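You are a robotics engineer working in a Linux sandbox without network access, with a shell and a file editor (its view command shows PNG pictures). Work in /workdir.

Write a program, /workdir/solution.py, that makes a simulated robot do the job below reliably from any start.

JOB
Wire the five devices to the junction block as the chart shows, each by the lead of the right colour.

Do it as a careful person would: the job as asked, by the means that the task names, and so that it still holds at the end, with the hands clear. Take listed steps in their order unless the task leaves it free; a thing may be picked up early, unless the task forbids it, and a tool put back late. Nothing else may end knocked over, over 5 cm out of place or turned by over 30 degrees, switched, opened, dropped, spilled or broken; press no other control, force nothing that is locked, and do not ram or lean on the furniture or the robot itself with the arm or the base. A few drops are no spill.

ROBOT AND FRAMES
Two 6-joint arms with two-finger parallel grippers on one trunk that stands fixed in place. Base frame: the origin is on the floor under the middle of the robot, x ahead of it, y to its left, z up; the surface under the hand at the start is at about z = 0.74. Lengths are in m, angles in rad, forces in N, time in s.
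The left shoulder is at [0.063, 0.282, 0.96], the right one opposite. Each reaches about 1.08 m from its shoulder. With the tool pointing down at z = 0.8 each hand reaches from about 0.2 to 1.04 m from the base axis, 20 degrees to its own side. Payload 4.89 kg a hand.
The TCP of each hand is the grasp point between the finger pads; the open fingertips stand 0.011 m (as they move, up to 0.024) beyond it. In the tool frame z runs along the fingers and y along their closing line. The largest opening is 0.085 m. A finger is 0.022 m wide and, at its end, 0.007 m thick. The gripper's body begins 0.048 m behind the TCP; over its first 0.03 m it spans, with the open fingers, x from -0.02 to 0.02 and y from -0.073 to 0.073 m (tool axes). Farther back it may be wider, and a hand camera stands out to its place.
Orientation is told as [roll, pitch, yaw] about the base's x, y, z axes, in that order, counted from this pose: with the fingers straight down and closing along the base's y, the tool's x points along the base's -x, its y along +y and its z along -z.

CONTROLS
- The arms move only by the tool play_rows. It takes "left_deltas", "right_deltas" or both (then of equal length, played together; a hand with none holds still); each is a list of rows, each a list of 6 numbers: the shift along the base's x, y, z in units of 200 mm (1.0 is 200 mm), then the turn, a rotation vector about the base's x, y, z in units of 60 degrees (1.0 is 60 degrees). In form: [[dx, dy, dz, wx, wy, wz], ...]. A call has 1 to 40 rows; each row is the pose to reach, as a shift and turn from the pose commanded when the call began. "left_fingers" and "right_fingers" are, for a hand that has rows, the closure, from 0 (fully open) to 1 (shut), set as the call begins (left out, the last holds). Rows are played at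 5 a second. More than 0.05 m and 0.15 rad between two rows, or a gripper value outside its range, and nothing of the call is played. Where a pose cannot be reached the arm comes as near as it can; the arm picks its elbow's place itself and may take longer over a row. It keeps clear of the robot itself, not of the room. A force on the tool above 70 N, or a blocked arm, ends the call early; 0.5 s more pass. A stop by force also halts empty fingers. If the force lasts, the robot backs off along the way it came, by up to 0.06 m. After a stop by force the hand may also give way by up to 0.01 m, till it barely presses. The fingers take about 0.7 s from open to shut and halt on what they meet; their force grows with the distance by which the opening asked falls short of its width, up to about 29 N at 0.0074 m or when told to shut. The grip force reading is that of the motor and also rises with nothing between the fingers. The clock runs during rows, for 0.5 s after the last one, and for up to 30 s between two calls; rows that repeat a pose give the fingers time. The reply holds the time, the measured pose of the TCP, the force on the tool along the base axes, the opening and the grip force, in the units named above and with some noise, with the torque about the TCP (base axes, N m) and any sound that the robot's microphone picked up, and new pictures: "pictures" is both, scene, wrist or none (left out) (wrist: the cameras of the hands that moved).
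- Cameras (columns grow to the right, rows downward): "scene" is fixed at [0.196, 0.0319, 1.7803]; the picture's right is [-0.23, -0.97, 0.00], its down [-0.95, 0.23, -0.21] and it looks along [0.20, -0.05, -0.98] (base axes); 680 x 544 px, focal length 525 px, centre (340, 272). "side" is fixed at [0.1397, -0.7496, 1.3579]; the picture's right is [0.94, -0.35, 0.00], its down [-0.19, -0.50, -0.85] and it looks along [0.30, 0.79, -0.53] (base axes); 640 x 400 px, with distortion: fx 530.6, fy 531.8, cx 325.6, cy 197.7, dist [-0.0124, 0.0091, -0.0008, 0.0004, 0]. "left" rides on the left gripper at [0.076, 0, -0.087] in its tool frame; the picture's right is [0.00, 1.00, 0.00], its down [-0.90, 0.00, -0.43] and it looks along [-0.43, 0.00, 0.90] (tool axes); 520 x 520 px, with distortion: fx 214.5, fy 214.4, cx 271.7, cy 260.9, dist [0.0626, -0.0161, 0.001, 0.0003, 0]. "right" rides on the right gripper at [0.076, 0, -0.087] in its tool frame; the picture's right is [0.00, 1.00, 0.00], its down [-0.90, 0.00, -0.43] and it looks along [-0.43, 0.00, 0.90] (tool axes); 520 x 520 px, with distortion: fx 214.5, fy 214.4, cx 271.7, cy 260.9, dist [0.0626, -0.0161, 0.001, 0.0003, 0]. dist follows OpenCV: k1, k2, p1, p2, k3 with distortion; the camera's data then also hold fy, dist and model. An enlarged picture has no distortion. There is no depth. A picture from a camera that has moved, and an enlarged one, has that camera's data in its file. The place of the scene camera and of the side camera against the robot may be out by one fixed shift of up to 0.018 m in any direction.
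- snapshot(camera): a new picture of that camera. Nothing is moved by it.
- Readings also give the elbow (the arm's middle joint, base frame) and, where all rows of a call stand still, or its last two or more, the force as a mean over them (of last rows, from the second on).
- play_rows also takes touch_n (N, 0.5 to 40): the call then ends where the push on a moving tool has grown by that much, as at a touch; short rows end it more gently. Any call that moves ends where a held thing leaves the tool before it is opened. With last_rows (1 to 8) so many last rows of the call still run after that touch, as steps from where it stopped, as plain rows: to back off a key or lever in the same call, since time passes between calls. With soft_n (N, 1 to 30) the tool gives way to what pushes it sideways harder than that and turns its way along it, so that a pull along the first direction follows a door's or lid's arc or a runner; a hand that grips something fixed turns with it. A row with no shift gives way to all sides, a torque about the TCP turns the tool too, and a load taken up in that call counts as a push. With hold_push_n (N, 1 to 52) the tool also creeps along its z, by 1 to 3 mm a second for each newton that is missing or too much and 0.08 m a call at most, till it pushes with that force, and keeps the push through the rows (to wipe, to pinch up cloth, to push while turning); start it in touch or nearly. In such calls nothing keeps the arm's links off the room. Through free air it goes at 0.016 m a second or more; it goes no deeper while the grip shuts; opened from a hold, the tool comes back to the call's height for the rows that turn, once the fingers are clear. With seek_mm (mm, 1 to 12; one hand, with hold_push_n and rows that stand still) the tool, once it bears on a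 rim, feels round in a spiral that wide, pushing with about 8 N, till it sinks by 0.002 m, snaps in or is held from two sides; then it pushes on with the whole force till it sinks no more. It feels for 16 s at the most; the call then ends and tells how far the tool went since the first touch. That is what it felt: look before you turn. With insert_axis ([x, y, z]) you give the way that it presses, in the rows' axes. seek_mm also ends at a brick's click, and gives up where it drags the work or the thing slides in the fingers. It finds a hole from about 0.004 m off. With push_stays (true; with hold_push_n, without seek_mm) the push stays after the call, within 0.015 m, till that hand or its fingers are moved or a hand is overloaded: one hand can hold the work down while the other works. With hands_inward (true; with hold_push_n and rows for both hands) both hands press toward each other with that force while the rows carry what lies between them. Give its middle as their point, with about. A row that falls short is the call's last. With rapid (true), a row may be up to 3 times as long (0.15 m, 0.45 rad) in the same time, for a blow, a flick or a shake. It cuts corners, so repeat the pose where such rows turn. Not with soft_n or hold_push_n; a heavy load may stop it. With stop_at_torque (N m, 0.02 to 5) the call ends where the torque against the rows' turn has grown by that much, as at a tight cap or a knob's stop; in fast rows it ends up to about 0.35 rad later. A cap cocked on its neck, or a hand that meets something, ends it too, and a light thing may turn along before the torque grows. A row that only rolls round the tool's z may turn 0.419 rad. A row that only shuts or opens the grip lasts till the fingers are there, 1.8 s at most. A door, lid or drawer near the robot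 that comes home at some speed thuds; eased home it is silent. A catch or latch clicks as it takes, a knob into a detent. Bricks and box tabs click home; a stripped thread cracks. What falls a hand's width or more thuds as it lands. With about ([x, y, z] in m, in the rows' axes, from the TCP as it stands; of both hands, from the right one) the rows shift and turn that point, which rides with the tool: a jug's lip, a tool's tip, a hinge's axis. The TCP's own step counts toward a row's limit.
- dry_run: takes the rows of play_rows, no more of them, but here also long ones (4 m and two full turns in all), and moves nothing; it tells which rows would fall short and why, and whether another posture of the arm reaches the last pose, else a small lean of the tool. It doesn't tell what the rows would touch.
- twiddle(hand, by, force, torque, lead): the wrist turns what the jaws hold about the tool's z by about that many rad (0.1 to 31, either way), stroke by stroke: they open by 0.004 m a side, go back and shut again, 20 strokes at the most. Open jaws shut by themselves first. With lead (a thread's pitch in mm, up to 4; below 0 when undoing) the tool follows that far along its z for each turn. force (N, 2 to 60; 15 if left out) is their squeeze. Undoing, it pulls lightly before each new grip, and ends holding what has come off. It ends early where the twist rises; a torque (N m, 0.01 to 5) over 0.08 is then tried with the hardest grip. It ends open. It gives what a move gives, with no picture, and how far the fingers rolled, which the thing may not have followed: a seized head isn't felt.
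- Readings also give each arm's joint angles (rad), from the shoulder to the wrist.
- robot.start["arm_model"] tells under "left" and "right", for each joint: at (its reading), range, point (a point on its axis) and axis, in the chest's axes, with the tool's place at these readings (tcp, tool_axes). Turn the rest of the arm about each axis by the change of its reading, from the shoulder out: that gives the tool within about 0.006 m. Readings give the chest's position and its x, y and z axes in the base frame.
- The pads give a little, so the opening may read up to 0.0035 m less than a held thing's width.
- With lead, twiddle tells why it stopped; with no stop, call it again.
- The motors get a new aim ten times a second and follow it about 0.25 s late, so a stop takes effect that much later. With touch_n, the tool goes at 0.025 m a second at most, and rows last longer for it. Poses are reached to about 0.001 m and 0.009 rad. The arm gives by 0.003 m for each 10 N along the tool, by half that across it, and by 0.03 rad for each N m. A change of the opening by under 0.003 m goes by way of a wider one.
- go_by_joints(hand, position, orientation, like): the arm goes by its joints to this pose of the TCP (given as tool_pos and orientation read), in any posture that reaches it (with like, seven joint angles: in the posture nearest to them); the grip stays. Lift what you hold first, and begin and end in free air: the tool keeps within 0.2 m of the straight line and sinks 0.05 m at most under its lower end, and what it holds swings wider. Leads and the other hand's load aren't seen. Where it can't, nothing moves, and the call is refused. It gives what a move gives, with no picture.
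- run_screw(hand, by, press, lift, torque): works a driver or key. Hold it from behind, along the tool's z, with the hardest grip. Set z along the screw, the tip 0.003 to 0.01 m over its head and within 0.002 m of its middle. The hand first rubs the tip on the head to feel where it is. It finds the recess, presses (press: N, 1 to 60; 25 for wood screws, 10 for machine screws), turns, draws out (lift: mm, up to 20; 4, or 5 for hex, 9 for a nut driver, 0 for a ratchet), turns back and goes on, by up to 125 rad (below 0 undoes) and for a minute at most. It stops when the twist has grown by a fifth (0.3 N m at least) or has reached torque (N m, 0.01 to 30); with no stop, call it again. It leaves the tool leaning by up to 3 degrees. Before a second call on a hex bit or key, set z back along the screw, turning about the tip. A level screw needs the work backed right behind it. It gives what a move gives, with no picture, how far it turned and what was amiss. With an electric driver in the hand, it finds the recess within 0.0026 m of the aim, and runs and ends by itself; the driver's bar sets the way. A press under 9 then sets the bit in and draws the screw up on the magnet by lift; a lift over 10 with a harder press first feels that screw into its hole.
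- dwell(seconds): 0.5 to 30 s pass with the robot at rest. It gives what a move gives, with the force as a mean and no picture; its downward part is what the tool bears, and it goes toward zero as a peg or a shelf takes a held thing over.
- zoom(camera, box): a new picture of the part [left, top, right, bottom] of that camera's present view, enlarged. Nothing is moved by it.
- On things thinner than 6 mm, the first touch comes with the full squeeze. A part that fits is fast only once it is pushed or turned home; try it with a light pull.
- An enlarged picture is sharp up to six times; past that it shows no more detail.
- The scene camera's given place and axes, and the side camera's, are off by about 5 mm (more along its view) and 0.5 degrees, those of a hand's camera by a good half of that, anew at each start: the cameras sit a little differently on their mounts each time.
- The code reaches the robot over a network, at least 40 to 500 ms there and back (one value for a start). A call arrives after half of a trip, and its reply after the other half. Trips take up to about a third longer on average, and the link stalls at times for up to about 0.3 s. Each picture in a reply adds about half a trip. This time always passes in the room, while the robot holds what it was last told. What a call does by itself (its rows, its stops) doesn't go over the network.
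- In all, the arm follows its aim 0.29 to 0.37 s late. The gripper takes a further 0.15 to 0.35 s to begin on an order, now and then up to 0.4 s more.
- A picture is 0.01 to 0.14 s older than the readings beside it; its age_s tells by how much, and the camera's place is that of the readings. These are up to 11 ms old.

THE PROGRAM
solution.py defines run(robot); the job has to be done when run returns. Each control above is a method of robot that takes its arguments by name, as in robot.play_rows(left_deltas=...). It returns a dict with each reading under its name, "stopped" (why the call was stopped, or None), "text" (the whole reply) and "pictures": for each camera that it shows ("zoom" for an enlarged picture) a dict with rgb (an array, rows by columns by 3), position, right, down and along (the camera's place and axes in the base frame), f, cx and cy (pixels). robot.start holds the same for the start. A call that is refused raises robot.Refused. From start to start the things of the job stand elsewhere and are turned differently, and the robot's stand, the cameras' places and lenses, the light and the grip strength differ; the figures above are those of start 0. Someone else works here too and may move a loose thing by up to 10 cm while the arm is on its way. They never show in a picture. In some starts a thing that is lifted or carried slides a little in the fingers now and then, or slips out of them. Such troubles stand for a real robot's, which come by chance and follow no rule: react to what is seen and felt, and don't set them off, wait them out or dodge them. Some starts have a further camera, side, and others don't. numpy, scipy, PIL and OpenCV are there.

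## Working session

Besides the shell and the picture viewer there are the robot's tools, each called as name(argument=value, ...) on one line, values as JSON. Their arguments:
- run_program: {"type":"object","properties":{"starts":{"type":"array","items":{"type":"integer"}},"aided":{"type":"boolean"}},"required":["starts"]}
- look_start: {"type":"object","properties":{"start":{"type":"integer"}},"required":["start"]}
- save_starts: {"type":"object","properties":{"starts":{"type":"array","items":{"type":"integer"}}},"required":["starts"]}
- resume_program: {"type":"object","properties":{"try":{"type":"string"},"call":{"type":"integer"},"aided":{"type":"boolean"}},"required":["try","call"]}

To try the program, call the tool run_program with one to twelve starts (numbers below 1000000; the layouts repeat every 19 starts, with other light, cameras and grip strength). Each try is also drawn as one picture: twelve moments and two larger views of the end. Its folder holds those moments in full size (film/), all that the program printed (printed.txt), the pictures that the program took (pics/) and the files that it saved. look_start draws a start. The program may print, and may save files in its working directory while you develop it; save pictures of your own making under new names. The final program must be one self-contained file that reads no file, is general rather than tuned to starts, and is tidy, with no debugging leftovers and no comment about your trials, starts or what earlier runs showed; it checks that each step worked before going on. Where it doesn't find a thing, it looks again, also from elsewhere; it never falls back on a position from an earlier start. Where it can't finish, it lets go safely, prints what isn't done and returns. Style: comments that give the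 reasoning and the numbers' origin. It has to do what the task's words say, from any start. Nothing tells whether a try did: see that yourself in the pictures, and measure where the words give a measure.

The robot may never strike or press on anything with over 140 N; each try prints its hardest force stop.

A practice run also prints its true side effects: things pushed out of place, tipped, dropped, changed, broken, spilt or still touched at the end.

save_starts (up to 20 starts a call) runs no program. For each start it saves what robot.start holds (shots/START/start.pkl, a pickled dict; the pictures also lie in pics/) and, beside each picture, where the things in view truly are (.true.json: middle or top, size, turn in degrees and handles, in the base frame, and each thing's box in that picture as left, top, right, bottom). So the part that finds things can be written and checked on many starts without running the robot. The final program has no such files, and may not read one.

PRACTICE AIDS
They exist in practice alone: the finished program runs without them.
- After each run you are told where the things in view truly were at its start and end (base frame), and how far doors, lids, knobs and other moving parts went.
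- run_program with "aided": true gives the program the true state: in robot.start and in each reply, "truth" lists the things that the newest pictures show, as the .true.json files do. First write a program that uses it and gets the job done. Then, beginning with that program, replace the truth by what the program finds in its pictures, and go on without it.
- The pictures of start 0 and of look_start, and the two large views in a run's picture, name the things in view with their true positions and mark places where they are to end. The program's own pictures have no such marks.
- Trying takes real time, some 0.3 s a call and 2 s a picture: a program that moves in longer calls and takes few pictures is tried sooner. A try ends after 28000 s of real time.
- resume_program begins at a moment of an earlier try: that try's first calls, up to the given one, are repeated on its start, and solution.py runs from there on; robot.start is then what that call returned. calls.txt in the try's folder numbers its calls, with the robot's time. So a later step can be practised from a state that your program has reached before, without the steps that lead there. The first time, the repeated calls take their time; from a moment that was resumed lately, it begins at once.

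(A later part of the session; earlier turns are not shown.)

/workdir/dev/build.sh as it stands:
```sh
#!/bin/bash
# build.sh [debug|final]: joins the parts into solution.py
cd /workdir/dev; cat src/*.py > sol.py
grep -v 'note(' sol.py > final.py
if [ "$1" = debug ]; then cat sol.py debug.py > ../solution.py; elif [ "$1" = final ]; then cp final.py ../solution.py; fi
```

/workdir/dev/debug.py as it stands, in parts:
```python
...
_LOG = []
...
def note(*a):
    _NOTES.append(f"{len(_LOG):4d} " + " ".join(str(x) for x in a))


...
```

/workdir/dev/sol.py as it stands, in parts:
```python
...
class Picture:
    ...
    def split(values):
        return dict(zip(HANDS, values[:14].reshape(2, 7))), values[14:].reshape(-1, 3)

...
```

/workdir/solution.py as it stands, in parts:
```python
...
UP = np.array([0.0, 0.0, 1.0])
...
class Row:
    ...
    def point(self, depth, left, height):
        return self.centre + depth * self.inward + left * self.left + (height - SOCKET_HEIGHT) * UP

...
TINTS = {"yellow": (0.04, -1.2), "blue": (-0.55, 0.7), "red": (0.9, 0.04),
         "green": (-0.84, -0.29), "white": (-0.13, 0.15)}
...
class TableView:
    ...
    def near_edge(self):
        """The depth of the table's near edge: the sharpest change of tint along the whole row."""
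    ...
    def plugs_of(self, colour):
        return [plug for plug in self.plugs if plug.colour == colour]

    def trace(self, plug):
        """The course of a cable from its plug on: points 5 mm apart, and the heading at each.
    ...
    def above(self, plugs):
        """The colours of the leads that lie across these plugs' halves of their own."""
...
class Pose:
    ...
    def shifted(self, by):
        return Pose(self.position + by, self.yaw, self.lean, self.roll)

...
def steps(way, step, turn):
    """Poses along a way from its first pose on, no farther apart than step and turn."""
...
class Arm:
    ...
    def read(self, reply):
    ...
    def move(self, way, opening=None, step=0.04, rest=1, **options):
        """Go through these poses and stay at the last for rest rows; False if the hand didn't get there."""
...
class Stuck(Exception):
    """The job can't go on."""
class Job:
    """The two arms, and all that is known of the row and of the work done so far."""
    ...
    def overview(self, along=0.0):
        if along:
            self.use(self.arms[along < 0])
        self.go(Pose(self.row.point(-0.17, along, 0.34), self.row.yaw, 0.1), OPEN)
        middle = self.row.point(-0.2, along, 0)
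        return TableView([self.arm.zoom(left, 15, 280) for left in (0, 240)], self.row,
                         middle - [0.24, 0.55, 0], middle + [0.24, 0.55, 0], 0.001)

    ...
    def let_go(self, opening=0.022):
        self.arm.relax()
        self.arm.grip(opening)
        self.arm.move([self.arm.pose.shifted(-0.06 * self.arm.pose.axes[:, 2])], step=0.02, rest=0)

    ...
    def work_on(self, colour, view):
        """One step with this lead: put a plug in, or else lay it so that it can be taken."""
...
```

View /workdir/runs/030_start136/film.png

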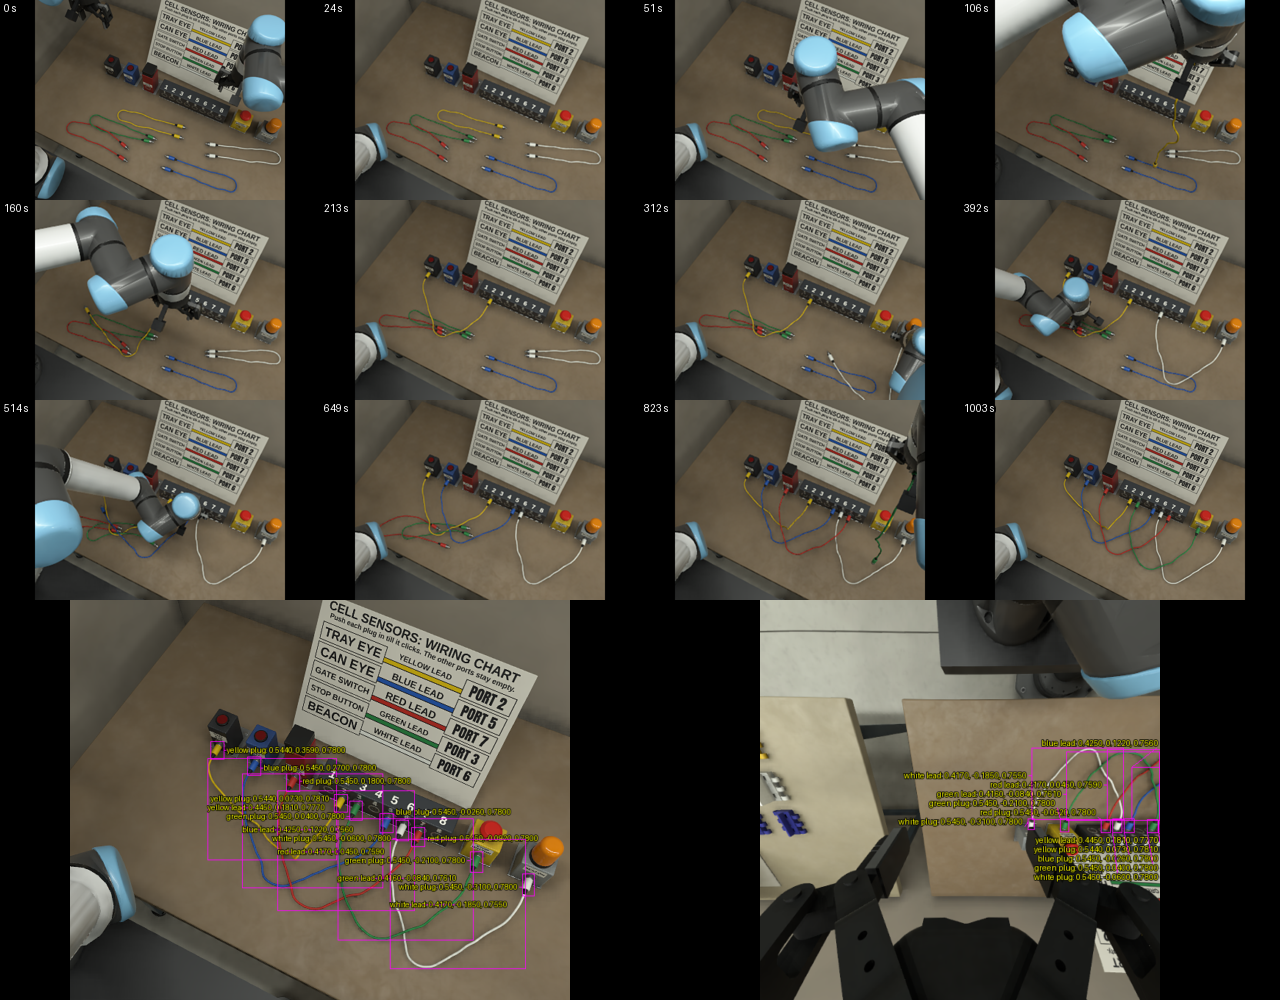

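run_program(starts=[137,139,140,141,142,143,144,152,155,157,162,164])

```text
start 137: the program ran to its end; ended at 1026 s after 355 calls; force stops 0; side effects: none; picture: runs/031_start137/film.png
truly, at the start (base frame, m): yellow lead middle [0.443, 0.246, 0.743]; yellow plug middle [0.419, 0.102, 0.747], turned 126.0 degrees; yellow plug middle [0.463, 0.101, 0.747], turned 40.0 degrees; blue lead middle [0.244, -0.122, 0.742]; blue plug middle [0.299, 0.013, 0.747], turned -26.0 degrees; blue plug middle [0.336, -0.009, 0.747], turned -26.0 degrees; red lead middle [0.225, 0.315, 0.739]; red plug middle [0.264, 0.177, 0.747], turned -151.0 degrees; red plug middle [0.309, 0.192, 0.747], turned -156.0 degrees; green lead middle [0.353, 0.265, 0.743]; green plug middle [0.317, 0.123, 0.747], turned 73.0 degrees; green plug middle [0.36, 0.119, 0.747], turned 49.0 degrees; white lead middle [0.498, -0.299, 0.743]; white plug middle [0.431, -0.172, 0.747], turned -177.0 degrees; white plug middle [0.47, -0.154, 0.747], turned 42.0 degrees; wiring chart middle [0.77, -0.038, 0.873], turned -86.0 degrees
truly, at the end (base frame, m): yellow lead middle [0.421, 0.221, 0.759]; yellow plug middle [0.545, 0.073, 0.78], turned 69.0 degrees; yellow plug middle [0.545, 0.36, 0.78], turned 91.0 degrees; blue lead middle [0.428, 0.102, 0.759]; blue plug middle [0.545, -0.026, 0.78], turned -98.0 degrees; blue plug middle [0.545, 0.27, 0.78], turned -90.0 degrees; red lead middle [0.422, 0.055, 0.755]; red plug middle [0.545, -0.092, 0.78], turned 162.0 degrees; red plug middle [0.545, 0.18, 0.78], turned -90.0 degrees; green lead middle [0.418, -0.076, 0.759]; green plug middle [0.545, 0.04, 0.78], turned -85.0 degrees; green plug middle [0.545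, -0.21, 0.78], turned -91.0 degrees; white lead middle [0.416, -0.18, 0.758]; white plug middle [0.545, -0.059, 0.78], turned -92.0 degrees; white plug middle [0.545, -0.31, 0.78], turned 3.0 degrees
All five devices are wired as the chart shows.

start 139: the program ran to its end; ended at 959 s after 356 calls; force stops 0; side effects: none; picture: runs/031_start139/film.png
truly, at the start (base frame, m): yellow lead middle [0.523, 0.185, 0.743]; yellow plug middle [0.528, 0.036, 0.747], turned 159.0 degrees; yellow plug middle [0.567, 0.056, 0.747], turned 58.0 degrees; blue lead middle [0.446, -0.279, 0.743]; blue plug middle [0.436, -0.134, 0.747], turned 17.0 degrees; blue plug middle [0.48, -0.138, 0.747], turned 47.0 degrees; red lead middle [0.311, 0.17, 0.734]; red plug middle [0.352, 0.03, 0.747], turned -153.0 degrees; red plug middle [0.391, 0.05, 0.747], turned -153.0 degrees; green lead middle [0.428, 0.308, 0.743]; green plug middle [0.454, 0.165, 0.747], turned 137.0 degrees; green plug middle [0.496, 0.179, 0.747], turned 81.0 degrees; white lead middle [0.563, -0.326, 0.743]; white plug middle [0.565, -0.18, 0.747], turned 131.0 degrees; white plug middle [0.608, -0.187, 0.747], turned 23.0 degrees; wiring chart middle [0.86, -0.009, 0.873], turned -92.0 degrees
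truly, at the end (base frame, m): yellow lead middle [0.526, 0.234, 0.765]; yellow plug middle [0.645, 0.073, 0.78], turned -95.0 degrees; yellow plug middle [0.645, 0.36, 0.78], turned -92.0 degrees; blue lead middle [0.524, 0.122, 0.758]; blue plug middle [0.644, 0.269, 0.78], turned 98.0 degrees; blue plug middle [0.645, -0.026, 0.78], turned 16.0 degrees; red lead middle [0.521, 0.045, 0.753]; red plug middle [0.645, -0.092, 0.78], turned -102.0 degrees; red plug middle [0.645, 0.18, 0.78], turned -90.0 degrees; green lead middle [0.515, -0.083, 0.757]; green plug middle [0.645, -0.21, 0.78], turned -117.0 degrees; green plug middle [0.644, 0.039, 0.779], turned 136.0 degrees; white lead middle [0.516, -0.183, 0.757]; white plug middle [0.645, -0.06, 0.78], turned 90.0 degrees; white plug middle [0.645, -0.31, 0.78], turned -82.0 degrees
All five devices are wired as the chart shows.

start 140: the program ran to its end; ended at 953 s after 353 calls; force stops 0; side effects: none; picture: runs/031_start140/film.png
truly, at the start (base frame, m): yellow lead middle [0.62, 0.333, 0.743]; yellow plug middle [0.566, 0.198, 0.747], turned 114.0 degrees; yellow plug middle [0.609, 0.188, 0.747], turned 28.0 degrees; blue lead middle [0.567, -0.151, 0.743]; blue plug middle [0.479, -0.063, 0.747], turned 28.0 degrees; blue plug middle [0.495, -0.008, 0.747], turned 68.0 degrees; red lead middle [0.419, 0.121, 0.743]; red plug middle [0.356, -0.008, 0.747], turned 105.0 degrees; red plug middle [0.397, -0.025, 0.747], turned 60.0 degrees; green lead middle [0.459, 0.272, 0.744]; green plug middle [0.433, 0.126, 0.747], turned -59.0 degrees; green plug middle [0.479, 0.13, 0.747], turned 30.0 degrees; white lead middle [0.547, -0.239, 0.744]; white plug middle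 [0.484, -0.109, 0.747], turned 115.0 degrees; white plug middle [0.529, -0.093, 0.747], turned -163.0 degrees; wiring chart middle [0.871, 0.009, 0.873], turned -87.0 degrees
truly, at the end (base frame, m): yellow lead middle [0.522, 0.215, 0.756]; yellow plug middle [0.645, 0.072, 0.78], turned -100.0 degrees; yellow plug middle [0.645, 0.36, 0.78], turned 94.0 degrees; blue lead middle [0.525, 0.121, 0.756]; blue plug middle [0.645, 0.27, 0.78], turned 91.0 degrees; blue plug middle [0.645, -0.026, 0.78], turned -88.0 degrees; red lead middle [0.519, 0.043, 0.759]; red plug middle [0.645, -0.093, 0.781], turned -77.0 degrees; red plug middle [0.645, 0.18, 0.781], turned 19.0 degrees; green lead middle [0.516, -0.084, 0.756]; green plug middle [0.645, -0.21, 0.78], turned 102.0 degrees; green plug middle [0.645, 0.04, 0.78], turned -88.0 degrees; white lead middle [0.517, -0.185, 0.754]; white plug middle [0.645, -0.06, 0.78], turned -98.0 degrees; white plug middle [0.645, -0.31, 0.78], turned -82.0 degrees
All five devices are wired as the chart shows.

start 141: the program ran to its end; ended at 1132 s after 359 calls; force stops 0; side effects: none; picture: runs/031_start141/film.png
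truly, at the start (base frame, m): yellow lead middle [0.41, 0.121, 0.746]; yellow plug middle [0.436, -0.02, 0.747], turned 163.0 degrees; yellow plug middle [0.478, -0.006, 0.747], turned 37.0 degrees; blue lead middle [0.309, -0.249, 0.743]; blue plug middle [0.291, -0.104, 0.747], turned 20.0 degrees; blue plug middle [0.335, -0.105, 0.747], turned 50.0 degrees; red lead middle [0.313, 0.121, 0.743]; red plug middle [0.286, -0.004, 0.747], turned 61.0 degrees; red plug middle [0.324, -0.026, 0.747], turned 120.0 degrees; green lead middle [0.422, 0.282, 0.743]; green plug middle [0.334, 0.165, 0.747], turned 57.0 degrees; green plug middle [0.373, 0.144, 0.747], turned 25.0 degrees; white lead middle [0.516, -0.257, 0.743]; white plug middle [0.449, -0.139, 0.747], turned -166.0 degrees; white plug middle [0.483, -0.112, 0.747], turned 57.0 degrees; wiring chart middle [0.758, 0.031, 0.873], turned -89.0 degrees
truly, at the end (base frame, m): yellow lead middle [0.42, 0.213, 0.757]; yellow plug middle [0.545, 0.073, 0.78], turned 90.0 degrees; yellow plug middle [0.545, 0.36, 0.78], turned 97.0 degrees; blue lead middle [0.425, 0.119, 0.756]; blue plug middle [0.545, 0.27, 0.78], turned -80.0 degrees; blue plug middle [0.545, -0.026, 0.78], turned 79.0 degrees; red lead middle [0.421, 0.027, 0.761]; red plug middle [0.545, -0.092, 0.78], turned -81.0 degrees; red plug middle [0.545, 0.18, 0.78], turned 93.0 degrees; green lead middle [0.415, -0.1, 0.764]; green plug middle [0.544, -0.21, 0.78], turned -88.0 degrees; green plug middle [0.544, 0.039, 0.78], turned 85.0 degrees; white lead middle [0.426, -0.178, 0.77]; white plug middle [0.545, -0.059, 0.779], turned 30.0 degrees; white plug middle [0.545, -0.31, 0.78], turned 85.0 degrees
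All five devices are wired as the chart shows.

start 142: the program ran to its end; ended at 843 s after 309 calls; force stops 0; side effects: none; picture: runs/031_start142/film.png
truly, at the start (base frame, m): yellow lead middle [0.484, 0.089, 0.743]; yellow plug middle [0.511, -0.054, 0.747], turned 144.0 degrees; yellow plug middle [0.552, -0.039, 0.747], turned 63.0 degrees; blue lead middle [0.473, -0.451, 0.743]; blue plug middle [0.398, -0.327, 0.747], turned 43.0 degrees; blue plug middle [0.439, -0.31, 0.747], turned 59.0 degrees; red lead middle [0.252, 0.23, 0.73]; red plug middle [0.317, 0.1, 0.747], turned -141.0 degrees; red plug middle [0.352, 0.128, 0.747], turned -143.0 degrees; green lead middle [0.387, 0.067, 0.743]; green plug middle [0.358, -0.079, 0.747], turned 138.0 degrees; green plug middle [0.401, -0.072, 0.747], turned 51.0 degrees; white lead middle [0.395, -0.308, 0.746]; white plug middle [0.422, -0.166, 0.747], turned 139.0 degrees; white plug middle [0.462, -0.182, 0.747], turned 2.0 degrees
truly, at the end (base frame, m): yellow lead middle [0.472, 0.116, 0.756]; yellow plug middle [0.595, -0.027, 0.78], turned 99.0 degrees; yellow plug middle [0.595, 0.26, 0.78], turned 91.0 degrees; blue lead middle [0.476, 0.008, 0.758]; blue plug middle [0.595, 0.17, 0.78], turned -93.0 degrees; blue plug middle [0.595, -0.126, 0.78], turned -89.0 degrees; red lead middle [0.476, -0.044, 0.754]; red plug middle [0.595, -0.192, 0.78], turned -118.0 degrees; red plug middle [0.595, 0.08, 0.78], turned -91.0 degrees; green lead middle [0.467, -0.178, 0.757]; green plug middle [0.595, -0.31, 0.78], turned 77.0 degrees; green plug middle [0.595, -0.061, 0.78], turned 97.0 degrees; white lead middle [0.465, -0.287, 0.758]; white plug middle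 [0.595, -0.159, 0.779], turned -17.0 degrees; white plug middle [0.595, -0.41, 0.78], turned 87.0 degrees
All five devices are wired as the chart shows.

start 143: the program ran to its end; ended at 824 s after 257 calls; force stops 0; side effects: none; picture: runs/031_start143/film.png
truly, at the start (base frame, m): yellow lead middle [0.591, 0.346, 0.743]; yellow plug middle [0.56, 0.204, 0.747], turned 123.0 degrees; yellow plug middle [0.604, 0.201, 0.747], turned 37.0 degrees; blue lead middle [0.469, -0.058, 0.744]; blue plug middle [0.383, 0.058, 0.747], turned 31.0 degrees; blue plug middle [0.422, 0.081, 0.747], turned 33.0 degrees; red lead middle [0.38, 0.294, 0.743]; red plug middle [0.365, 0.149, 0.747], turned 110.0 degrees; red plug middle [0.408, 0.151, 0.747], turned 141.0 degrees; green lead middle [0.48, 0.231, 0.743]; green plug middle [0.515, 0.089, 0.747], turned 143.0 degrees; green plug middle [0.556, 0.106, 0.747], turned 69.0 degrees; white lead middle [0.525, -0.139, 0.744]; white plug middle [0.57, 0.002, 0.747], turned 149.0 degrees; white plug middle [0.612, -0.024, 0.747], turned 152.0 degrees
truly, at the end (base frame, m): yellow lead middle [0.522, 0.316, 0.757]; yellow plug middle [0.645, 0.173, 0.78], turned -127.0 degrees; yellow plug middle [0.645, 0.46, 0.78], turned 118.0 degrees; blue lead middle [0.524, 0.221, 0.755]; blue plug middle [0.645, 0.37, 0.78], turned -89.0 degrees; blue plug middle [0.645, 0.074, 0.78], turned -87.0 degrees; red lead middle [0.518, 0.145, 0.76]; red plug middle [0.644, 0.008, 0.781], turned -72.0 degrees; red plug middle [0.645, 0.28, 0.78], turned -95.0 degrees; green lead middle [0.516, 0.018, 0.758]; green plug middle [0.645, -0.11, 0.78], turned -96.0 degrees; green plug middle [0.645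, 0.139, 0.78], turned 91.0 degrees; white lead middle [0.52, -0.091, 0.758]; white plug middle [0.645, -0.21, 0.78], turned -91.0 degrees; white plug middle [0.645, 0.04, 0.78], turned -68.0 degrees
All five devices are wired as the chart shows.

start 144: the program ran to its end; ended at 868 s after 306 calls; force stops 0; side effects: none; picture: runs/031_start144/film.png
truly, at the start (base frame, m): yellow lead middle [0.495, 0.202, 0.743]; yellow plug middle [0.479, 0.059, 0.747], turned 45.0 degrees; yellow plug middle [0.513, 0.056, 0.747], turned 50.0 degrees; blue lead middle [0.301, -0.162, 0.743]; blue plug middle [0.273, -0.019, 0.747], turned 24.0 degrees; blue plug middle [0.317, -0.017, 0.747], turned 54.0 degrees; red lead middle [0.421, 0.122, 0.743]; red plug middle [0.355, -0.012, 0.747], turned 49.0 degrees; red plug middle [0.399, -0.02, 0.747], turned 74.0 degrees; green lead middle [0.301, 0.242, 0.743]; green plug middle [0.32, 0.097, 0.747], turned 134.0 degrees; green plug middle [0.363, 0.11, 0.747], turned 63.0 degrees; white lead middle [0.451, -0.338, 0.743]; white plug middle [0.426, -0.194, 0.747], turned 141.0 degrees; white plug middle [0.47, -0.193, 0.747], turned 33.0 degrees; wiring chart middle [0.763, -0.025, 0.873], turned -90.0 degrees
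truly, at the end (base frame, m): yellow lead middle [0.422, 0.216, 0.755]; yellow plug middle [0.545, 0.073, 0.78], turned 92.0 degrees; yellow plug middle [0.545, 0.36, 0.78], turned 93.0 degrees; blue lead middle [0.428, 0.117, 0.759]; blue plug middle [0.545, 0.27, 0.78], turned -88.0 degrees; blue plug middle [0.545, -0.026, 0.78], turned -92.0 degrees; red lead middle [0.419, 0.042, 0.757]; red plug middle [0.545, -0.092, 0.78], turned 94.0 degrees; red plug middle [0.544, 0.18, 0.78], turned -89.0 degrees; green lead middle [0.416, -0.082, 0.758]; green plug middle [0.545, -0.21, 0.78], turned -110.0 degrees; green plug middle [0.545, 0.04, 0.78], turned -101.0 degrees; white lead middle [0.417, -0.185, 0.753]; white plug middle [0.545, -0.059, 0.78], turned -85.0 degrees; white plug middle [0.545, -0.309, 0.78], turned -32.0 degrees
All five devices are wired as the chart shows.

start 152: the program ran to its end; ended at 870 s after 309 calls; force stops 0; side effects: none; picture: runs/031_start152/film.png
truly, at the start (base frame, m): yellow lead middle [0.569, 0.233, 0.743]; yellow plug middle [0.511, 0.107, 0.747], turned 101.0 degrees; yellow plug middle [0.549, 0.085, 0.747], turned 1.0 degrees; blue lead middle [0.504, -0.249, 0.745]; blue plug middle [0.489, -0.105, 0.747], turned -8.0 degrees; blue plug middle [0.536, -0.112, 0.747], turned -126.0 degrees; red lead middle [0.332, 0.068, 0.743]; red plug middle [0.297, -0.074, 0.747], turned 99.0 degrees; red plug middle [0.341, -0.078, 0.747], turned 136.0 degrees; green lead middle [0.425, 0.148, 0.743]; green plug middle [0.332, 0.036, 0.747], turned -66.0 degrees; green plug middle [0.369, 0.014, 0.747], turned 23.0 degrees; white lead middle [0.431, -0.213, 0.743]; white plug middle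 [0.392, -0.071, 0.747], turned 172.0 degrees; white plug middle [0.422, -0.072, 0.747], turned 76.0 degrees; wiring chart middle [0.838, 0.008, 0.873], turned -90.0 degrees
truly, at the end (base frame, m): yellow lead middle [0.473, 0.158, 0.756]; yellow plug middle [0.595, 0.023, 0.78], turned 71.0 degrees; yellow plug middle [0.595, 0.31, 0.78], turned -98.0 degrees; blue lead middle [0.487, 0.068, 0.761]; blue plug middle [0.595, 0.22, 0.78], turned -88.0 degrees; blue plug middle [0.595, -0.076, 0.78], turned 81.0 degrees; red lead middle [0.47, 0.009, 0.757]; red plug middle [0.595, -0.142, 0.78], turned -96.0 degrees; red plug middle [0.595, 0.13, 0.78], turned 92.0 degrees; green lead middle [0.466, -0.134, 0.756]; green plug middle [0.595, -0.26, 0.78], turned 158.0 degrees; green plug middle [0.595, -0.011, 0.78], turned 92.0 degrees; white lead middle [0.467, -0.234, 0.755]; white plug middle [0.595, -0.11, 0.779], turned 2.0 degrees; white plug middle [0.595, -0.36, 0.78], turned -82.0 degrees
All five devices are wired as the chart shows.

start 155: the program ran to its end; ended at 991 s after 344 calls; force stops 0; side effects: none; picture: runs/031_start155/film.png
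truly, at the start (base frame, m): yellow lead middle [0.435, 0.133, 0.743]; yellow plug middle [0.433, -0.013, 0.747], turned 130.0 degrees; yellow plug middle [0.477, -0.007, 0.747], turned 54.0 degrees; blue lead middle [0.341, -0.169, 0.743]; blue plug middle [0.303, -0.029, 0.747], turned 29.0 degrees; blue plug middle [0.347, -0.024, 0.747], turned 59.0 degrees; red lead middle [0.296, 0.289, 0.744]; red plug middle [0.266, 0.138, 0.747], turned 79.0 degrees; red plug middle [0.312, 0.156, 0.748], turned -163.0 degrees; green lead middle [0.36, 0.223, 0.744]; green plug middle [0.367, 0.084, 0.747], turned 27.0 degrees; green plug middle [0.386, 0.078, 0.747], turned 6.0 degrees; white lead middle [0.488, -0.285, 0.743]; white plug middle [0.42, -0.156, 0.747], turned 159.0 degrees; white plug middle [0.461, -0.141, 0.747], turned 51.0 degrees; wiring chart middle [0.765, 0.039, 0.873], turned -93.0 degrees
truly, at the end (base frame, m): yellow lead middle [0.424, 0.219, 0.755]; yellow plug middle [0.545, 0.073, 0.78], turned 103.0 degrees; yellow plug middle [0.545, 0.36, 0.78], turned 98.0 degrees; blue lead middle [0.424, 0.121, 0.758]; blue plug middle [0.545, 0.27, 0.78], turned -83.0 degrees; blue plug middle [0.545, -0.026, 0.78], turned -89.0 degrees; red lead middle [0.419, 0.047, 0.757]; red plug middle [0.545, -0.092, 0.78], turned -151.0 degrees; red plug middle [0.545, 0.18, 0.78], turned -41.0 degrees; green lead middle [0.416, -0.082, 0.757]; green plug middle [0.545, -0.21, 0.78], turned 100.0 degrees; green plug middle [0.545, 0.04, 0.78], turned 85.0 degrees; white lead middle [0.417, -0.188, 0.754]; white plug middle [0.545, -0.06, 0.78], turned -78.0 degrees; white plug middle [0.545, -0.31, 0.779], turned -44.0 degrees
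All five devices are wired as the chart shows.

start 157: the program ran to its end; ended at 984 s after 331 calls; force stops 0; side effects: none; picture: runs/031_start157/film.png
truly, at the start (base frame, m): yellow lead middle [0.421, 0.139, 0.743]; yellow plug middle [0.388, -0.003, 0.747], turned 147.0 degrees; yellow plug middle [0.433, -0.007, 0.747], turned 28.0 degrees; blue lead middle [0.411, -0.283, 0.745]; blue plug middle [0.324, -0.161, 0.747], turned -153.0 degrees; blue plug middle [0.367, -0.148, 0.747], turned -159.0 degrees; red lead middle [0.315, 0.296, 0.743]; red plug middle [0.257, 0.16, 0.747], turned 55.0 degrees; red plug middle [0.289, 0.155, 0.747], turned 137.0 degrees; green lead middle [0.404, 0.206, 0.748]; green plug middle [0.452, 0.07, 0.747], turned -156.0 degrees; green plug middle [0.499, 0.099, 0.747], turned -134.0 degrees; white lead middle [0.5, -0.29, 0.744]; white plug middle [0.492, -0.147, 0.747], turned 162.0 degrees; white plug middle [0.535, -0.147, 0.747], turned 165.0 degrees; wiring chart middle [0.783, -0.036, 0.873], turned -81.0 degrees
truly, at the end (base frame, m): yellow lead middle [0.422, 0.214, 0.756]; yellow plug middle [0.545, 0.073, 0.78], turned 90.0 degrees; yellow plug middle [0.545, 0.36, 0.78], turned -91.0 degrees; blue lead middle [0.425, 0.133, 0.754]; blue plug middle [0.545, 0.27, 0.779], turned 75.0 degrees; blue plug middle [0.545, -0.026, 0.78], turned 25.0 degrees; red lead middle [0.418, 0.036, 0.76]; red plug middle [0.545, -0.092, 0.78], turned 94.0 degrees; red plug middle [0.545, 0.18, 0.78], turned 173.0 degrees; green lead middle [0.416, -0.084, 0.759]; green plug middle [0.545, 0.04, 0.78], turned -82.0 degrees; green plug middle [0.545, -0.21, 0.78], turned 88.0 degrees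; white lead middle [0.417, -0.185, 0.754]; white plug middle [0.545, -0.06, 0.78], turned -91.0 degrees; white plug middle [0.545, -0.31, 0.78], turned 76.0 degrees
All five devices are wired as the chart shows.

start 162: the program ran to its end; ended at 1314 s after 426 calls; force stops 0; side effects: none; picture: runs/031_start162/film.png
truly, at the start (base frame, m): yellow lead middle [0.591, 0.346, 0.743]; yellow plug middle [0.56, 0.204, 0.747], turned 123.0 degrees; yellow plug middle [0.604, 0.201, 0.747], turned 37.0 degrees; blue lead middle [0.469, -0.058, 0.744]; blue plug middle [0.383, 0.058, 0.747], turned 31.0 degrees; blue plug middle [0.422, 0.081, 0.747], turned 33.0 degrees; red lead middle [0.38, 0.294, 0.743]; red plug middle [0.365, 0.149, 0.747], turned 110.0 degrees; red plug middle [0.408, 0.151, 0.747], turned 141.0 degrees; green lead middle [0.48, 0.231, 0.743]; green plug middle [0.515, 0.089, 0.747], turned 143.0 degrees; green plug middle [0.556, 0.106, 0.747], turned 69.0 degrees; white lead middle [0.526, -0.139, 0.744]; white plug middle [0.57, 0.003, 0.747], turned 149.0 degrees; white plug middle [0.612, -0.024, 0.747], turned 152.0 degrees
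truly, at the end (base frame, m): yellow lead middle [0.521, 0.316, 0.76]; yellow plug middle [0.645, 0.173, 0.78], turned -91.0 degrees; yellow plug middle [0.644, 0.46, 0.78], turned 69.0 degrees; blue lead middle [0.525, 0.222, 0.754]; blue plug middle [0.645, 0.37, 0.78], turned 87.0 degrees; blue plug middle [0.644, 0.074, 0.779], turned -80.0 degrees; red lead middle [0.519, 0.141, 0.757]; red plug middle [0.645, 0.008, 0.78], turned -94.0 degrees; red plug middle [0.645, 0.28, 0.78], turned -108.0 degrees; green lead middle [0.515, 0.02, 0.758]; green plug middle [0.644, -0.11, 0.781], turned -75.0 degrees; green plug middle [0.645, 0.14, 0.78], turned 95.0 degrees; white lead middle [0.516, -0.091, 0.755]; white plug middle [0.645, 0.04, 0.78], turned 89.0 degrees; white plug middle [0.645, -0.21, 0.78], turned 88.0 degrees
All five devices are wired as the chart shows.

start 164: the program ran to its end; ended at 1162 s after 420 calls; force stops 0; side effects: ey red lead a on the floor; ey red lead b on the floor; picture: runs/031_start164/film.png
truly, at the start (base frame, m): yellow lead middle [0.558, 0.266, 0.743]; yellow plug middle [0.501, 0.131, 0.747], turned 113.0 degrees; yellow plug middle [0.543, 0.12, 0.747], turned 27.0 degrees; blue lead middle [0.37, -0.167, 0.743]; blue plug middle [0.383, -0.024, 0.747], turned 8.0 degrees; blue plug middle [0.426, -0.032, 0.747], turned 83.0 degrees; red lead middle [0.309, 0.257, 0.744]; red plug middle [0.291, 0.112, 0.747], turned 5.0 degrees; red plug middle [0.333, 0.113, 0.747], turned 5.0 degrees; green lead middle [0.338, 0.295, 0.745]; green plug middle [0.414, 0.17, 0.747], turned 37.0 degrees; green plug middle [0.444, 0.197, 0.747], turned 43.0 degrees; white lead middle [0.375,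 -0.232, 0.745]; white plug middle [0.445, -0.104, 0.747], turned 152.0 degrees; white plug middle [0.467, -0.122, 0.747], turned 142.0 degrees; wiring chart middle [0.828, 0.097, 0.873], turned -91.0 degrees
truly, at the end (base frame, m): yellow lead middle [0.471, 0.216, 0.756]; yellow plug middle [0.595, 0.073, 0.78], turned 84.0 degrees; yellow plug middle [0.595, 0.36, 0.78], turned 98.0 degrees; blue lead middle [0.474, 0.123, 0.758]; blue plug middle [0.595, 0.27, 0.78], turned 162.0 degrees; blue plug middle [0.595, -0.026, 0.78], turned 77.0 degrees; red lead middle [0.379, 0.127, 0.004]; red plug middle [0.249, 0.081, 0.035], turned 21.0 degrees; red plug middle [0.277, 0.016, 0.007], turned 114.0 degrees; green lead middle [0.466, -0.085, 0.755]; green plug middle [0.595, -0.21, 0.78], turned -95.0 degrees; green plug middle [0.595, 0.039, 0.78], turned 91.0 degrees; white lead middle [0.466, -0.185, 0.757]; white plug middle [0.595, -0.06, 0.78], turned 92.0 degrees; white plug middle [0.595, -0.31, 0.78], turned 92.0 degrees
Not done: the red lead has 0 of its 2 plugs in
```

```bash
cd /workdir/dev; cmp ../solution.py final_v8.py && echo tidy; cat ovu.py; cat ../runs/031_start164/printed.txt; head -c 9000 ../runs/031_start164/calls.txt | cut -c1-150 | sed -n 25,140p; python3 ovu.py 031_start164:25-260
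```

```text
tidy
"""ovu.py RUN:lo-hi : plans of the overview pictures of a run without log (picture numbers); cx of the row given"""
from geo import *
import sol,sys
ims=[]
for a in sys.argv[1:]:
    r,c=a.split(':');lo,hi,*st=map(int,c.split('-'))
    fs=sorted(glob.glob(f'../runs/{r}/pics/*zoom.json'),key=lambda f:int(f.split('/')[-1].split('_')[0]))
    J=[(int(f.split('/')[-1].split('_')[0]),f,json.load(open(f))) for f in fs]
    pairs=[(a,b) for a,b in zip(J,J[1:]) if a[2]['position']==b[2]['position'] or np.allclose(a[2]['position'],b[2]['position'],atol=5e-4) if abs(a[2]['f']-b[2]['f'])<9 and abs(a[2]['position'][2]-1.16)<0.03 and abs(a[2]['position'][1])<0.15 and lo<=a[0]<=hi]
    for pair in pairs[::st[0] if st else 1]:
        m=np.array([pair[0][2]['position'][0]+0.055,pair[0][2]['position'][1],0.74])
        pts=sol.grid(m+[0.23,0.47,0.004],(0,-1,0),(-1,0,0),625,280,0.0015)
        im=np.zeros((280,625,3),np.uint8)
        for z in pair:
            p=sol.Picture(load(z[1].replace('.json','.png')));h=p.holds(pts,1);im[h]=np.clip(p.sample(pts)[h]*1.3,0,255)
        cv2.putText(im,f"{r[-2:]} p={pair[1][0]}",(4,270),0,0.55,(0,255,0),1);ims.append(im)
print(len(ims))
mont(ims[:18],3,'../v/a.png')
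Not done: the red lead has 0 of its 2 plugs in
25 59.2 s play_rows
26 59.7 s zoom
27 60.4 s zoom
28 64.1 s play_rows
29 64.6 s zoom
30 65.3 s zoom
31 69.3 s dry_run
32 72.8 s play_rows
33 73.4 s zoom
34 76.3 s play_rows
35 77.9 s play_rows
36 81.7 s play_rows
37 84.6 s play_rows
38 115.3 s play_rows
39 128.3 s play_rows
40 137.1 s play_rows
41 141.7 s play_rows
42 142.1 s zoom
43 145.2 s play_rows
44 151.4 s play_rows
45 154.2 s play_rows
46 156.1 s play_rows
47 158.5 s play_rows
48 158.9 s zoom
49 163.2 s play_rows
50 163.7 s zoom
51 164.5 s zoom
52 167.4 s dry_run
53 171.7 s play_rows
54 172.2 s zoom
55 176.0 s play_rows
56 177.6 s play_rows
57 181.5 s play_rows
58 184.5 s play_rows
59 188.3 s play_rows
60 195.5 s play_rows
61 196.0 s zoom
62 198.9 s play_rows
63 203.8 s play_rows
64 206.7 s play_rows
65 212.8 s play_rows
66 215.4 s play_rows
67 217.3 s play_rows
68 220.0 s play_rows
69 220.4 s zoom
70 224.1 s play_rows
71 224.6 s zoom
72 225.2 s zoom
73 233.1 s play_rows
74 233.6 s dry_run
75 238.4 s play_rows
76 238.9 s zoom
77 242.4 s play_rows
78 245.0 s play_rows
79 246.6 s play_rows
80 250.6 s play_rows
81 253.3 s play_rows
82 283.3 s play_rows
83 302.9 s play_rows
84 311.7 s play_rows
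85 316.2 s play_rows
86 316.7 s zoom
87 319.7 s play_rows
88 326.1 s play_rows
89 328.9 s play_rows
90 330.7 s play_rows
91 333.1 s play_rows
92 333.5 s zoom
93 336.9 s play_rows
94 337.4 s zoom
95 338.2 s zoom
96 343.4 s play_rows
97 344.0 s zoom
98 344.7 s zoom
99 346.3 s dry_run
100 350.5 s play_rows
101 350.9 s zoom
102 354.6 s play_rows
103 356.4 s play_rows
104 360.3 s play_rows
105 363.1 s play_rows
106 366.9 s play_rows
107 373.8 s play_rows
108 374.3 s zoom
109 377.1 s play_rows
110 383.3 s play_rows
111 386.1 s play_rows
112 388.2 s play_rows
113 390.6 s play_rows
114 391.1 s zoom
115 395.6 s play_rows
116 396.0 s zoom
117 396.7 s zoom
118 404.0 s play_rows
119 404.4 s dry_run
120 409.0 s play_rows
121 409.5 s zoom
122 412.4 s play_rows
123 414.0 s play_rows
124 418.0 s play_rows
125 420.8 s play_rows
126 450.3 s play_rows
127 468.3 s play_rows
128 477.0 s play_rows
129 481.4 s play_rows
130 481.9 s zoom
131 484.8 s play_rows
132 490.9 s play_rows
133 493.7 s play_rows
134 495.5 s play_rows
135 497.9 s play_rows
136 498.4 s zoom
137 501.6 s play_rows
138 502.1 s zoom
139 502.9 s zoom
140 505.0 s dry_run
11
```

View /workdir/v/a.png

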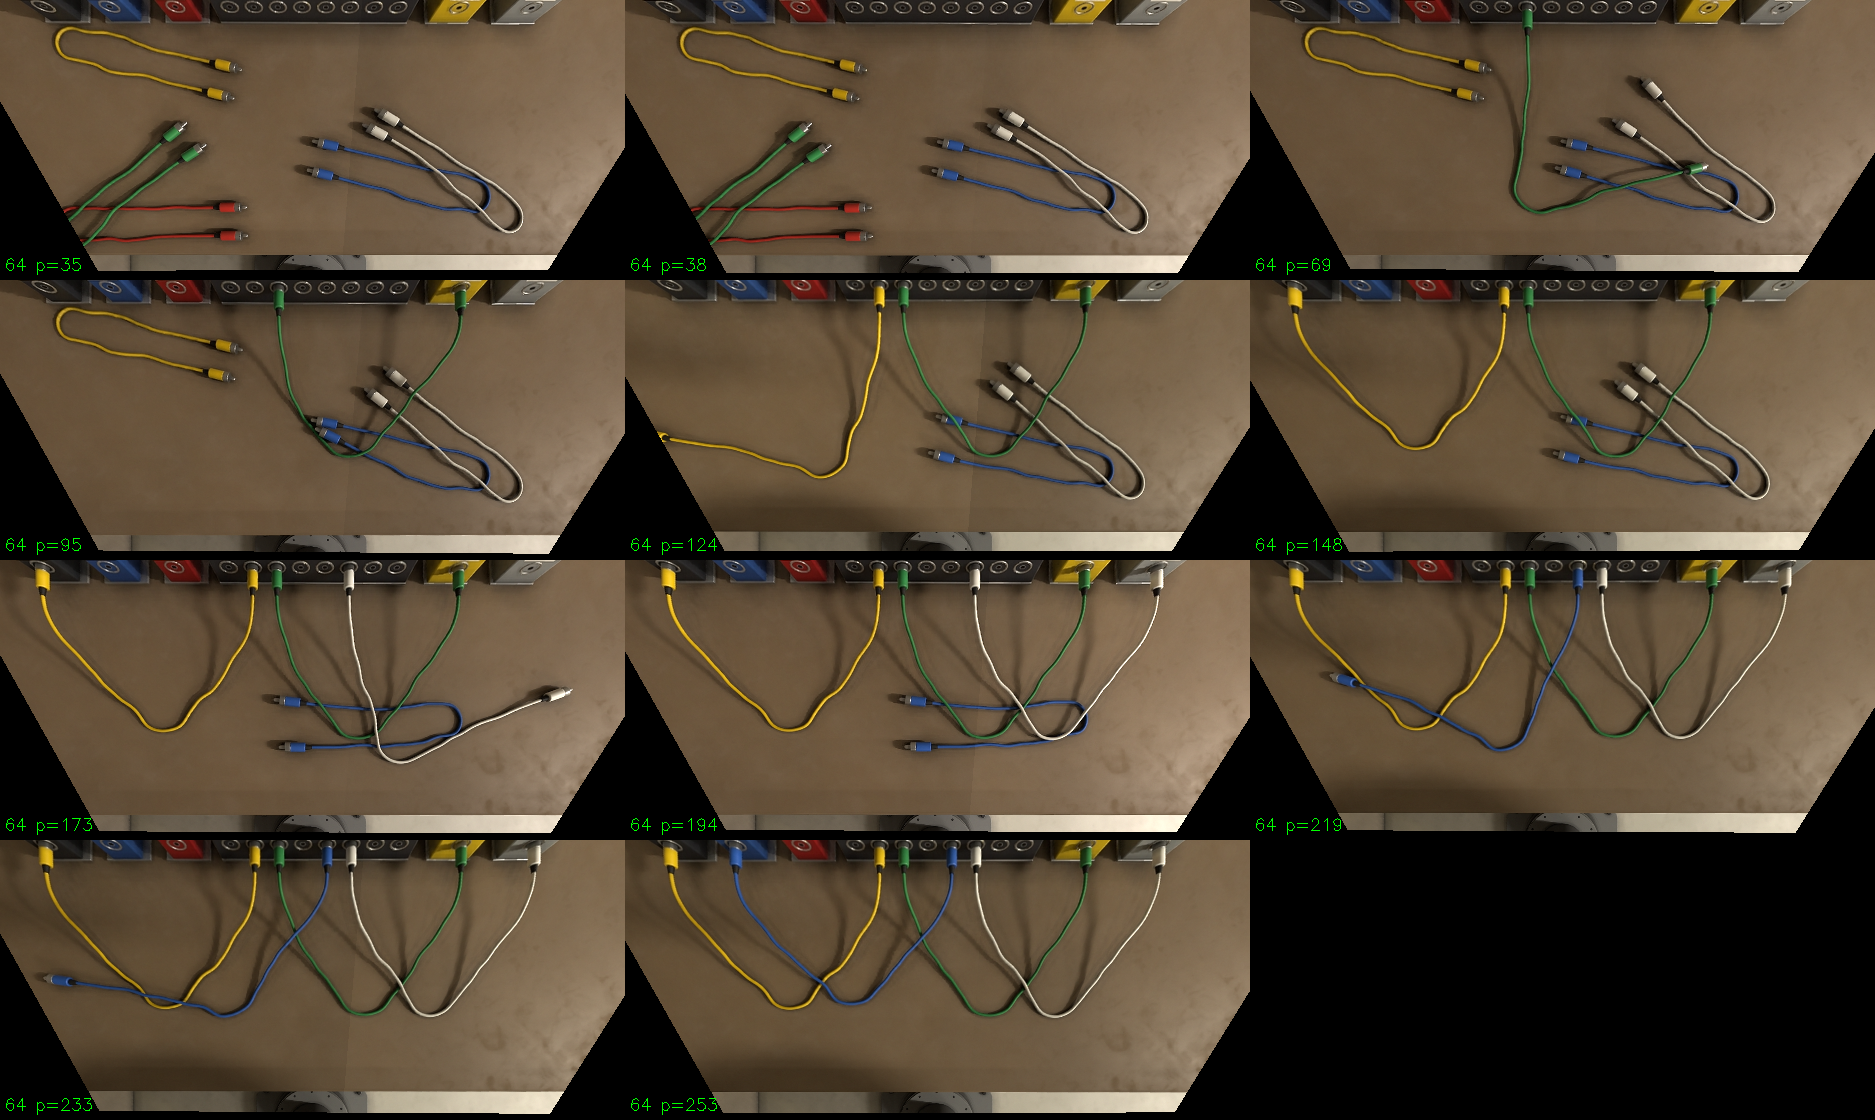

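```bash
cd /workdir/dev; ls ../runs/031_start164/film; ls ../runs/031_start164/pics | head -20; python3 - <<'E'
import cv2,glob,numpy as np
fs=sorted(glob.glob('../runs/031_start164/film/*.png'))[1:6]
ims=[cv2.imread(f) for f in fs];print([i.shape for i in ims])
ims=[cv2.resize(i[100:,:500],None,fx=1.25,fy=1.25) for i in ims]
for i,f in zip(ims,fs): cv2.putText(i,f.split('/')[-1],(5,20),0,0.6,(0,255,0),1)
ims.append(np.zeros_like(ims[0]))
cv2.imwrite('../v/a.png',np.vstack([np.hstack(ims[:3]),np.hstack(ims[3:])]))
E
grep -E "pile|ROUND|outermost (red|green)|lay out" ../runs/030_start145/notes.txt | head -30;grep -E "pile|ROUND|outermost (red|green)|lay out" ../runs/026_start107/notes.txt | head -20
```

```text
00_0s.png
01_30s.png
02_73s.png
03_128s.png
04_182s.png
05_233s.png
06_356s.png
07_477s.png
08_676s.png
09_842s.png
10_1097s.png
11_1162s.png
000_left.json
000_left.png
000_right.json
000_right.png
000_scene.json
000_scene.png
000_side.json
000_side.png
004_zoom.json
004_zoom.png
005_zoom.json
005_zoom.png
008_zoom.json
008_zoom.png
010_zoom.json
010_zoom.png
013_zoom.json
013_zoom.png
015_zoom.json
015_zoom.png
[(400, 640, 3), (400, 640, 3), (400, 640, 3), (400, 640, 3), (400, 640, 3)]
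  30      outermost red 0.02
  30      outermost green -0.021
  30 ROUND 0 green 1 clock 50.4
  30    lay out 0.2 [ 0.4426 -0.2452  0.7428] [ 0.3276 -0.0232  0.7428]
  51      outermost red 0.023
  51 ROUND 1 green 1 clock 140.3
  59      outermost red 0.024
  59 ROUND 2 green 2 clock 160.0
  76      outermost red 0.024
  76 ROUND 3 green 3 clock 201.8
  96      outermost red -0.153
  96 ROUND 4 red 1 clock 251.6
  96    lay out 0.2 [ 0.5026 -0.1402  0.7428] [0.3511 0.0587 0.7428]
 102      outermost red 0.023
 102 ROUND 5 red 2 clock 259.4
 115      outermost red 0.091
 115 ROUND 6 red 3 clock 292.3
 128      outermost red 0.098
 128 ROUND 7 red 4 clock 325.1
 128    lay out 0.2 [ 0.4276 -0.0802  0.7428] [0.322  0.1464 0.7428]
 149 ROUND 8 red 1 clock 417.2
 168 ROUND 9 white 1 clock 460.7
 168    lay out 0.2 [ 0.4425 -0.3502  0.7428] [ 0.329  -0.1275  0.7428]
 180 ROUND 10 white 2 clock 484.3
 180    lay out 0.2 [ 0.4425 -0.3352  0.7428] [ 0.3257 -0.1142  0.7428]
 202 ROUND 11 white 3 clock 532.5
 202    lay out 0.2 [ 0.4426 -0.3052  0.7428] [ 0.3211 -0.0867  0.7428]
 205    lay out 0.2 [ 0.3677 -0.0202  0.7428] [ 0.3235 -0.2662  0.7428]
 211 ROUND 12 white 4 clock 544.6
 231 ROUND 13 white 5 clock 594.4
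  30      outermost red 0.021
  30      outermost green -0.022
  30 ROUND 0 green 1 clock 58.2
  30    lay out 0.2 [ 0.4428 -0.2446  0.7432] [ 0.3277 -0.0227  0.7432]
  51      outermost red 0.088
  51 ROUND 1 green 1 clock 153.4
  64      outermost red 0.167
  64 ROUND 2 green 2 clock 193.4
  83      outermost red 0.167
  83 ROUND 3 yellow 1 clock 242.0
  83    lay out 0.2 [0.4426 0.3704 0.7432] [0.3308 0.1468 0.7432]
 106      outermost red 0.167
 106 ROUND 4 yellow 1 clock 350.7
 126      outermost red 0.167
 126    pile red on white woven False
 126 ROUND 5 red 1 clock 402.2
 143      outermost red 0.166
 143 ROUND 6 red 2 clock 442.6
 159      outermost red 0.155
 159 ROUND 7 red 3 clock 479.4
```

View /workdir/v/a.png

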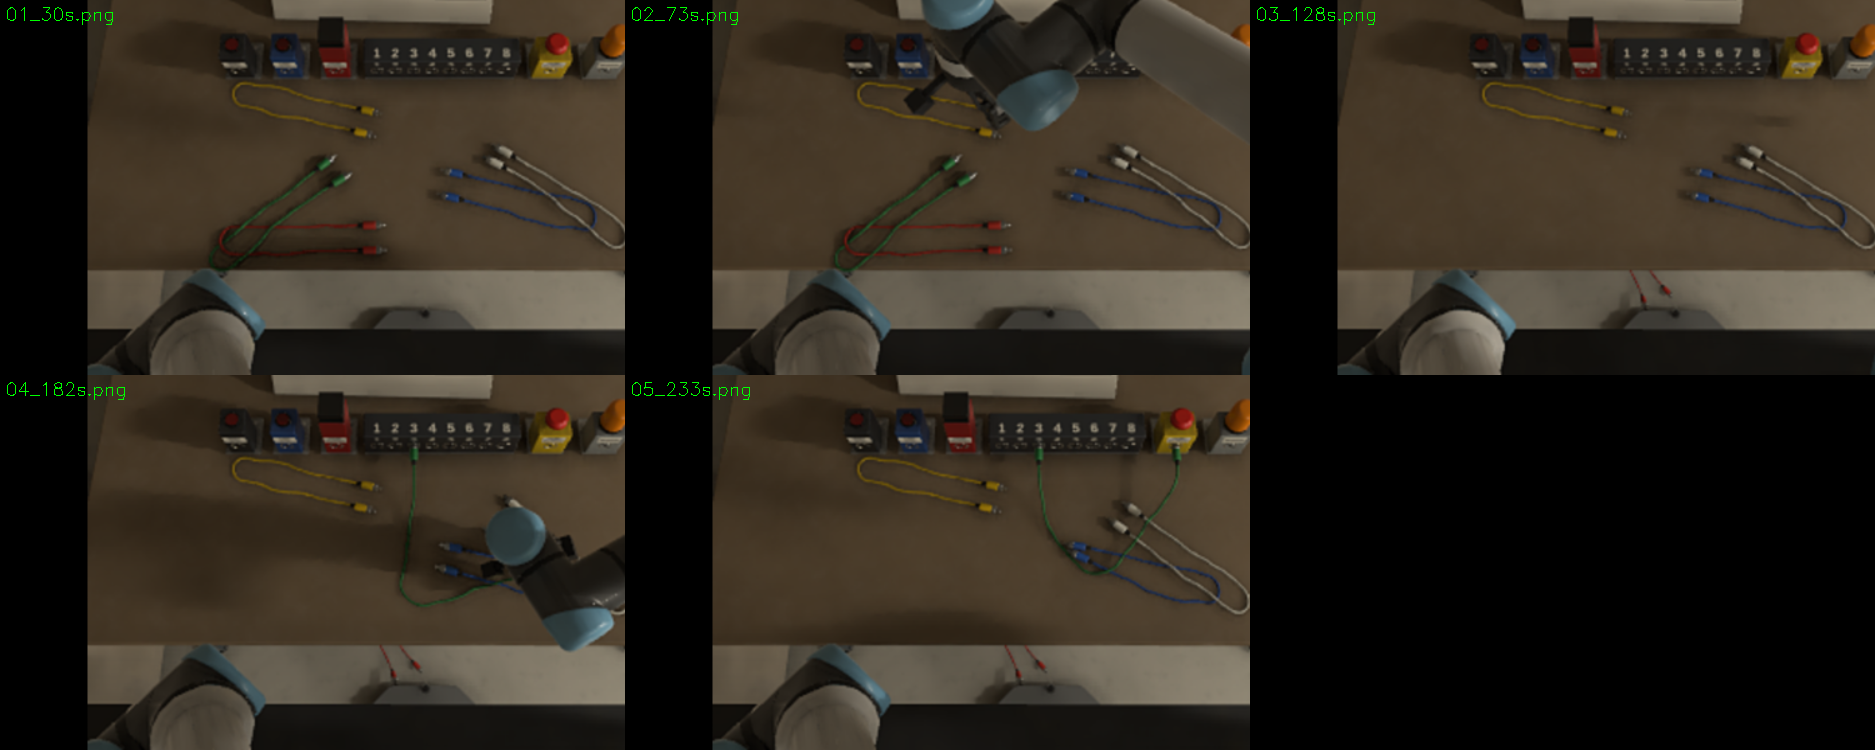

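```bash
cd /workdir/dev; cat > e6.py <<'E'


import os
_START = int(os.getcwd().split("start")[-1])


def _margins(self):
    self.overview()
    tr = next(e[3]["truth"] for e in _LOG[::-1] if e[1] == "play_rows")
    edge = self.row.point(self.row.edge, 0, 0)[0]
    return ({t["name"][:-5]: (float(round(min(c[0] for c in t["corners"]) - edge, 3)), min(c[2] for c in t["corners"]))
            for t in tr if t["name"] in ("red lead", "green lead")},
            [(t["name"][0], float(round(t["centre"][0] - edge, 3))) for t in tr if t["name"] in ("red plug", "green plug")])


def _wire(self):
    self.row.edge = self.overview().near_edge()
    for along in (0.3, 0.0):
        view = self.overview(along)
        note("pairs", along, {a: (sorted(view.above(view.plugs_of(a))), [len(view.trace(p)[0]) for p in view.plugs_of(a)]) for a in TINTS})
    self.lead = "green" if (_START // 19) % 3 == 0 else "red"
    Job.insert = lambda *a: (_ for _ in ()).throw(Stuck("done"))
    carry = Job.carry

    def slow(self, way, widths):
        return all(carry(self, [p], widths) for p in steps([self.arm.pose] + way, 0.1, 9))

    Job.carry = slow
    try:
        for _ in range(2):
            self.failures[self.lead] += 1
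            self.work_on(self.lead, self.overview())
    except Stuck:
        self.arm.move([self.arm.pose.shifted(-0.02 * UP)])
        self.let_go()
    note("EXP", self.lead, *_margins(self))


Job.wire = _wire
E
./build.sh debug; cat e6.py >> ../solution.py; python3 -c "import ast;ast.parse(open('../solution.py').read())"
```

```text
(no output)
```

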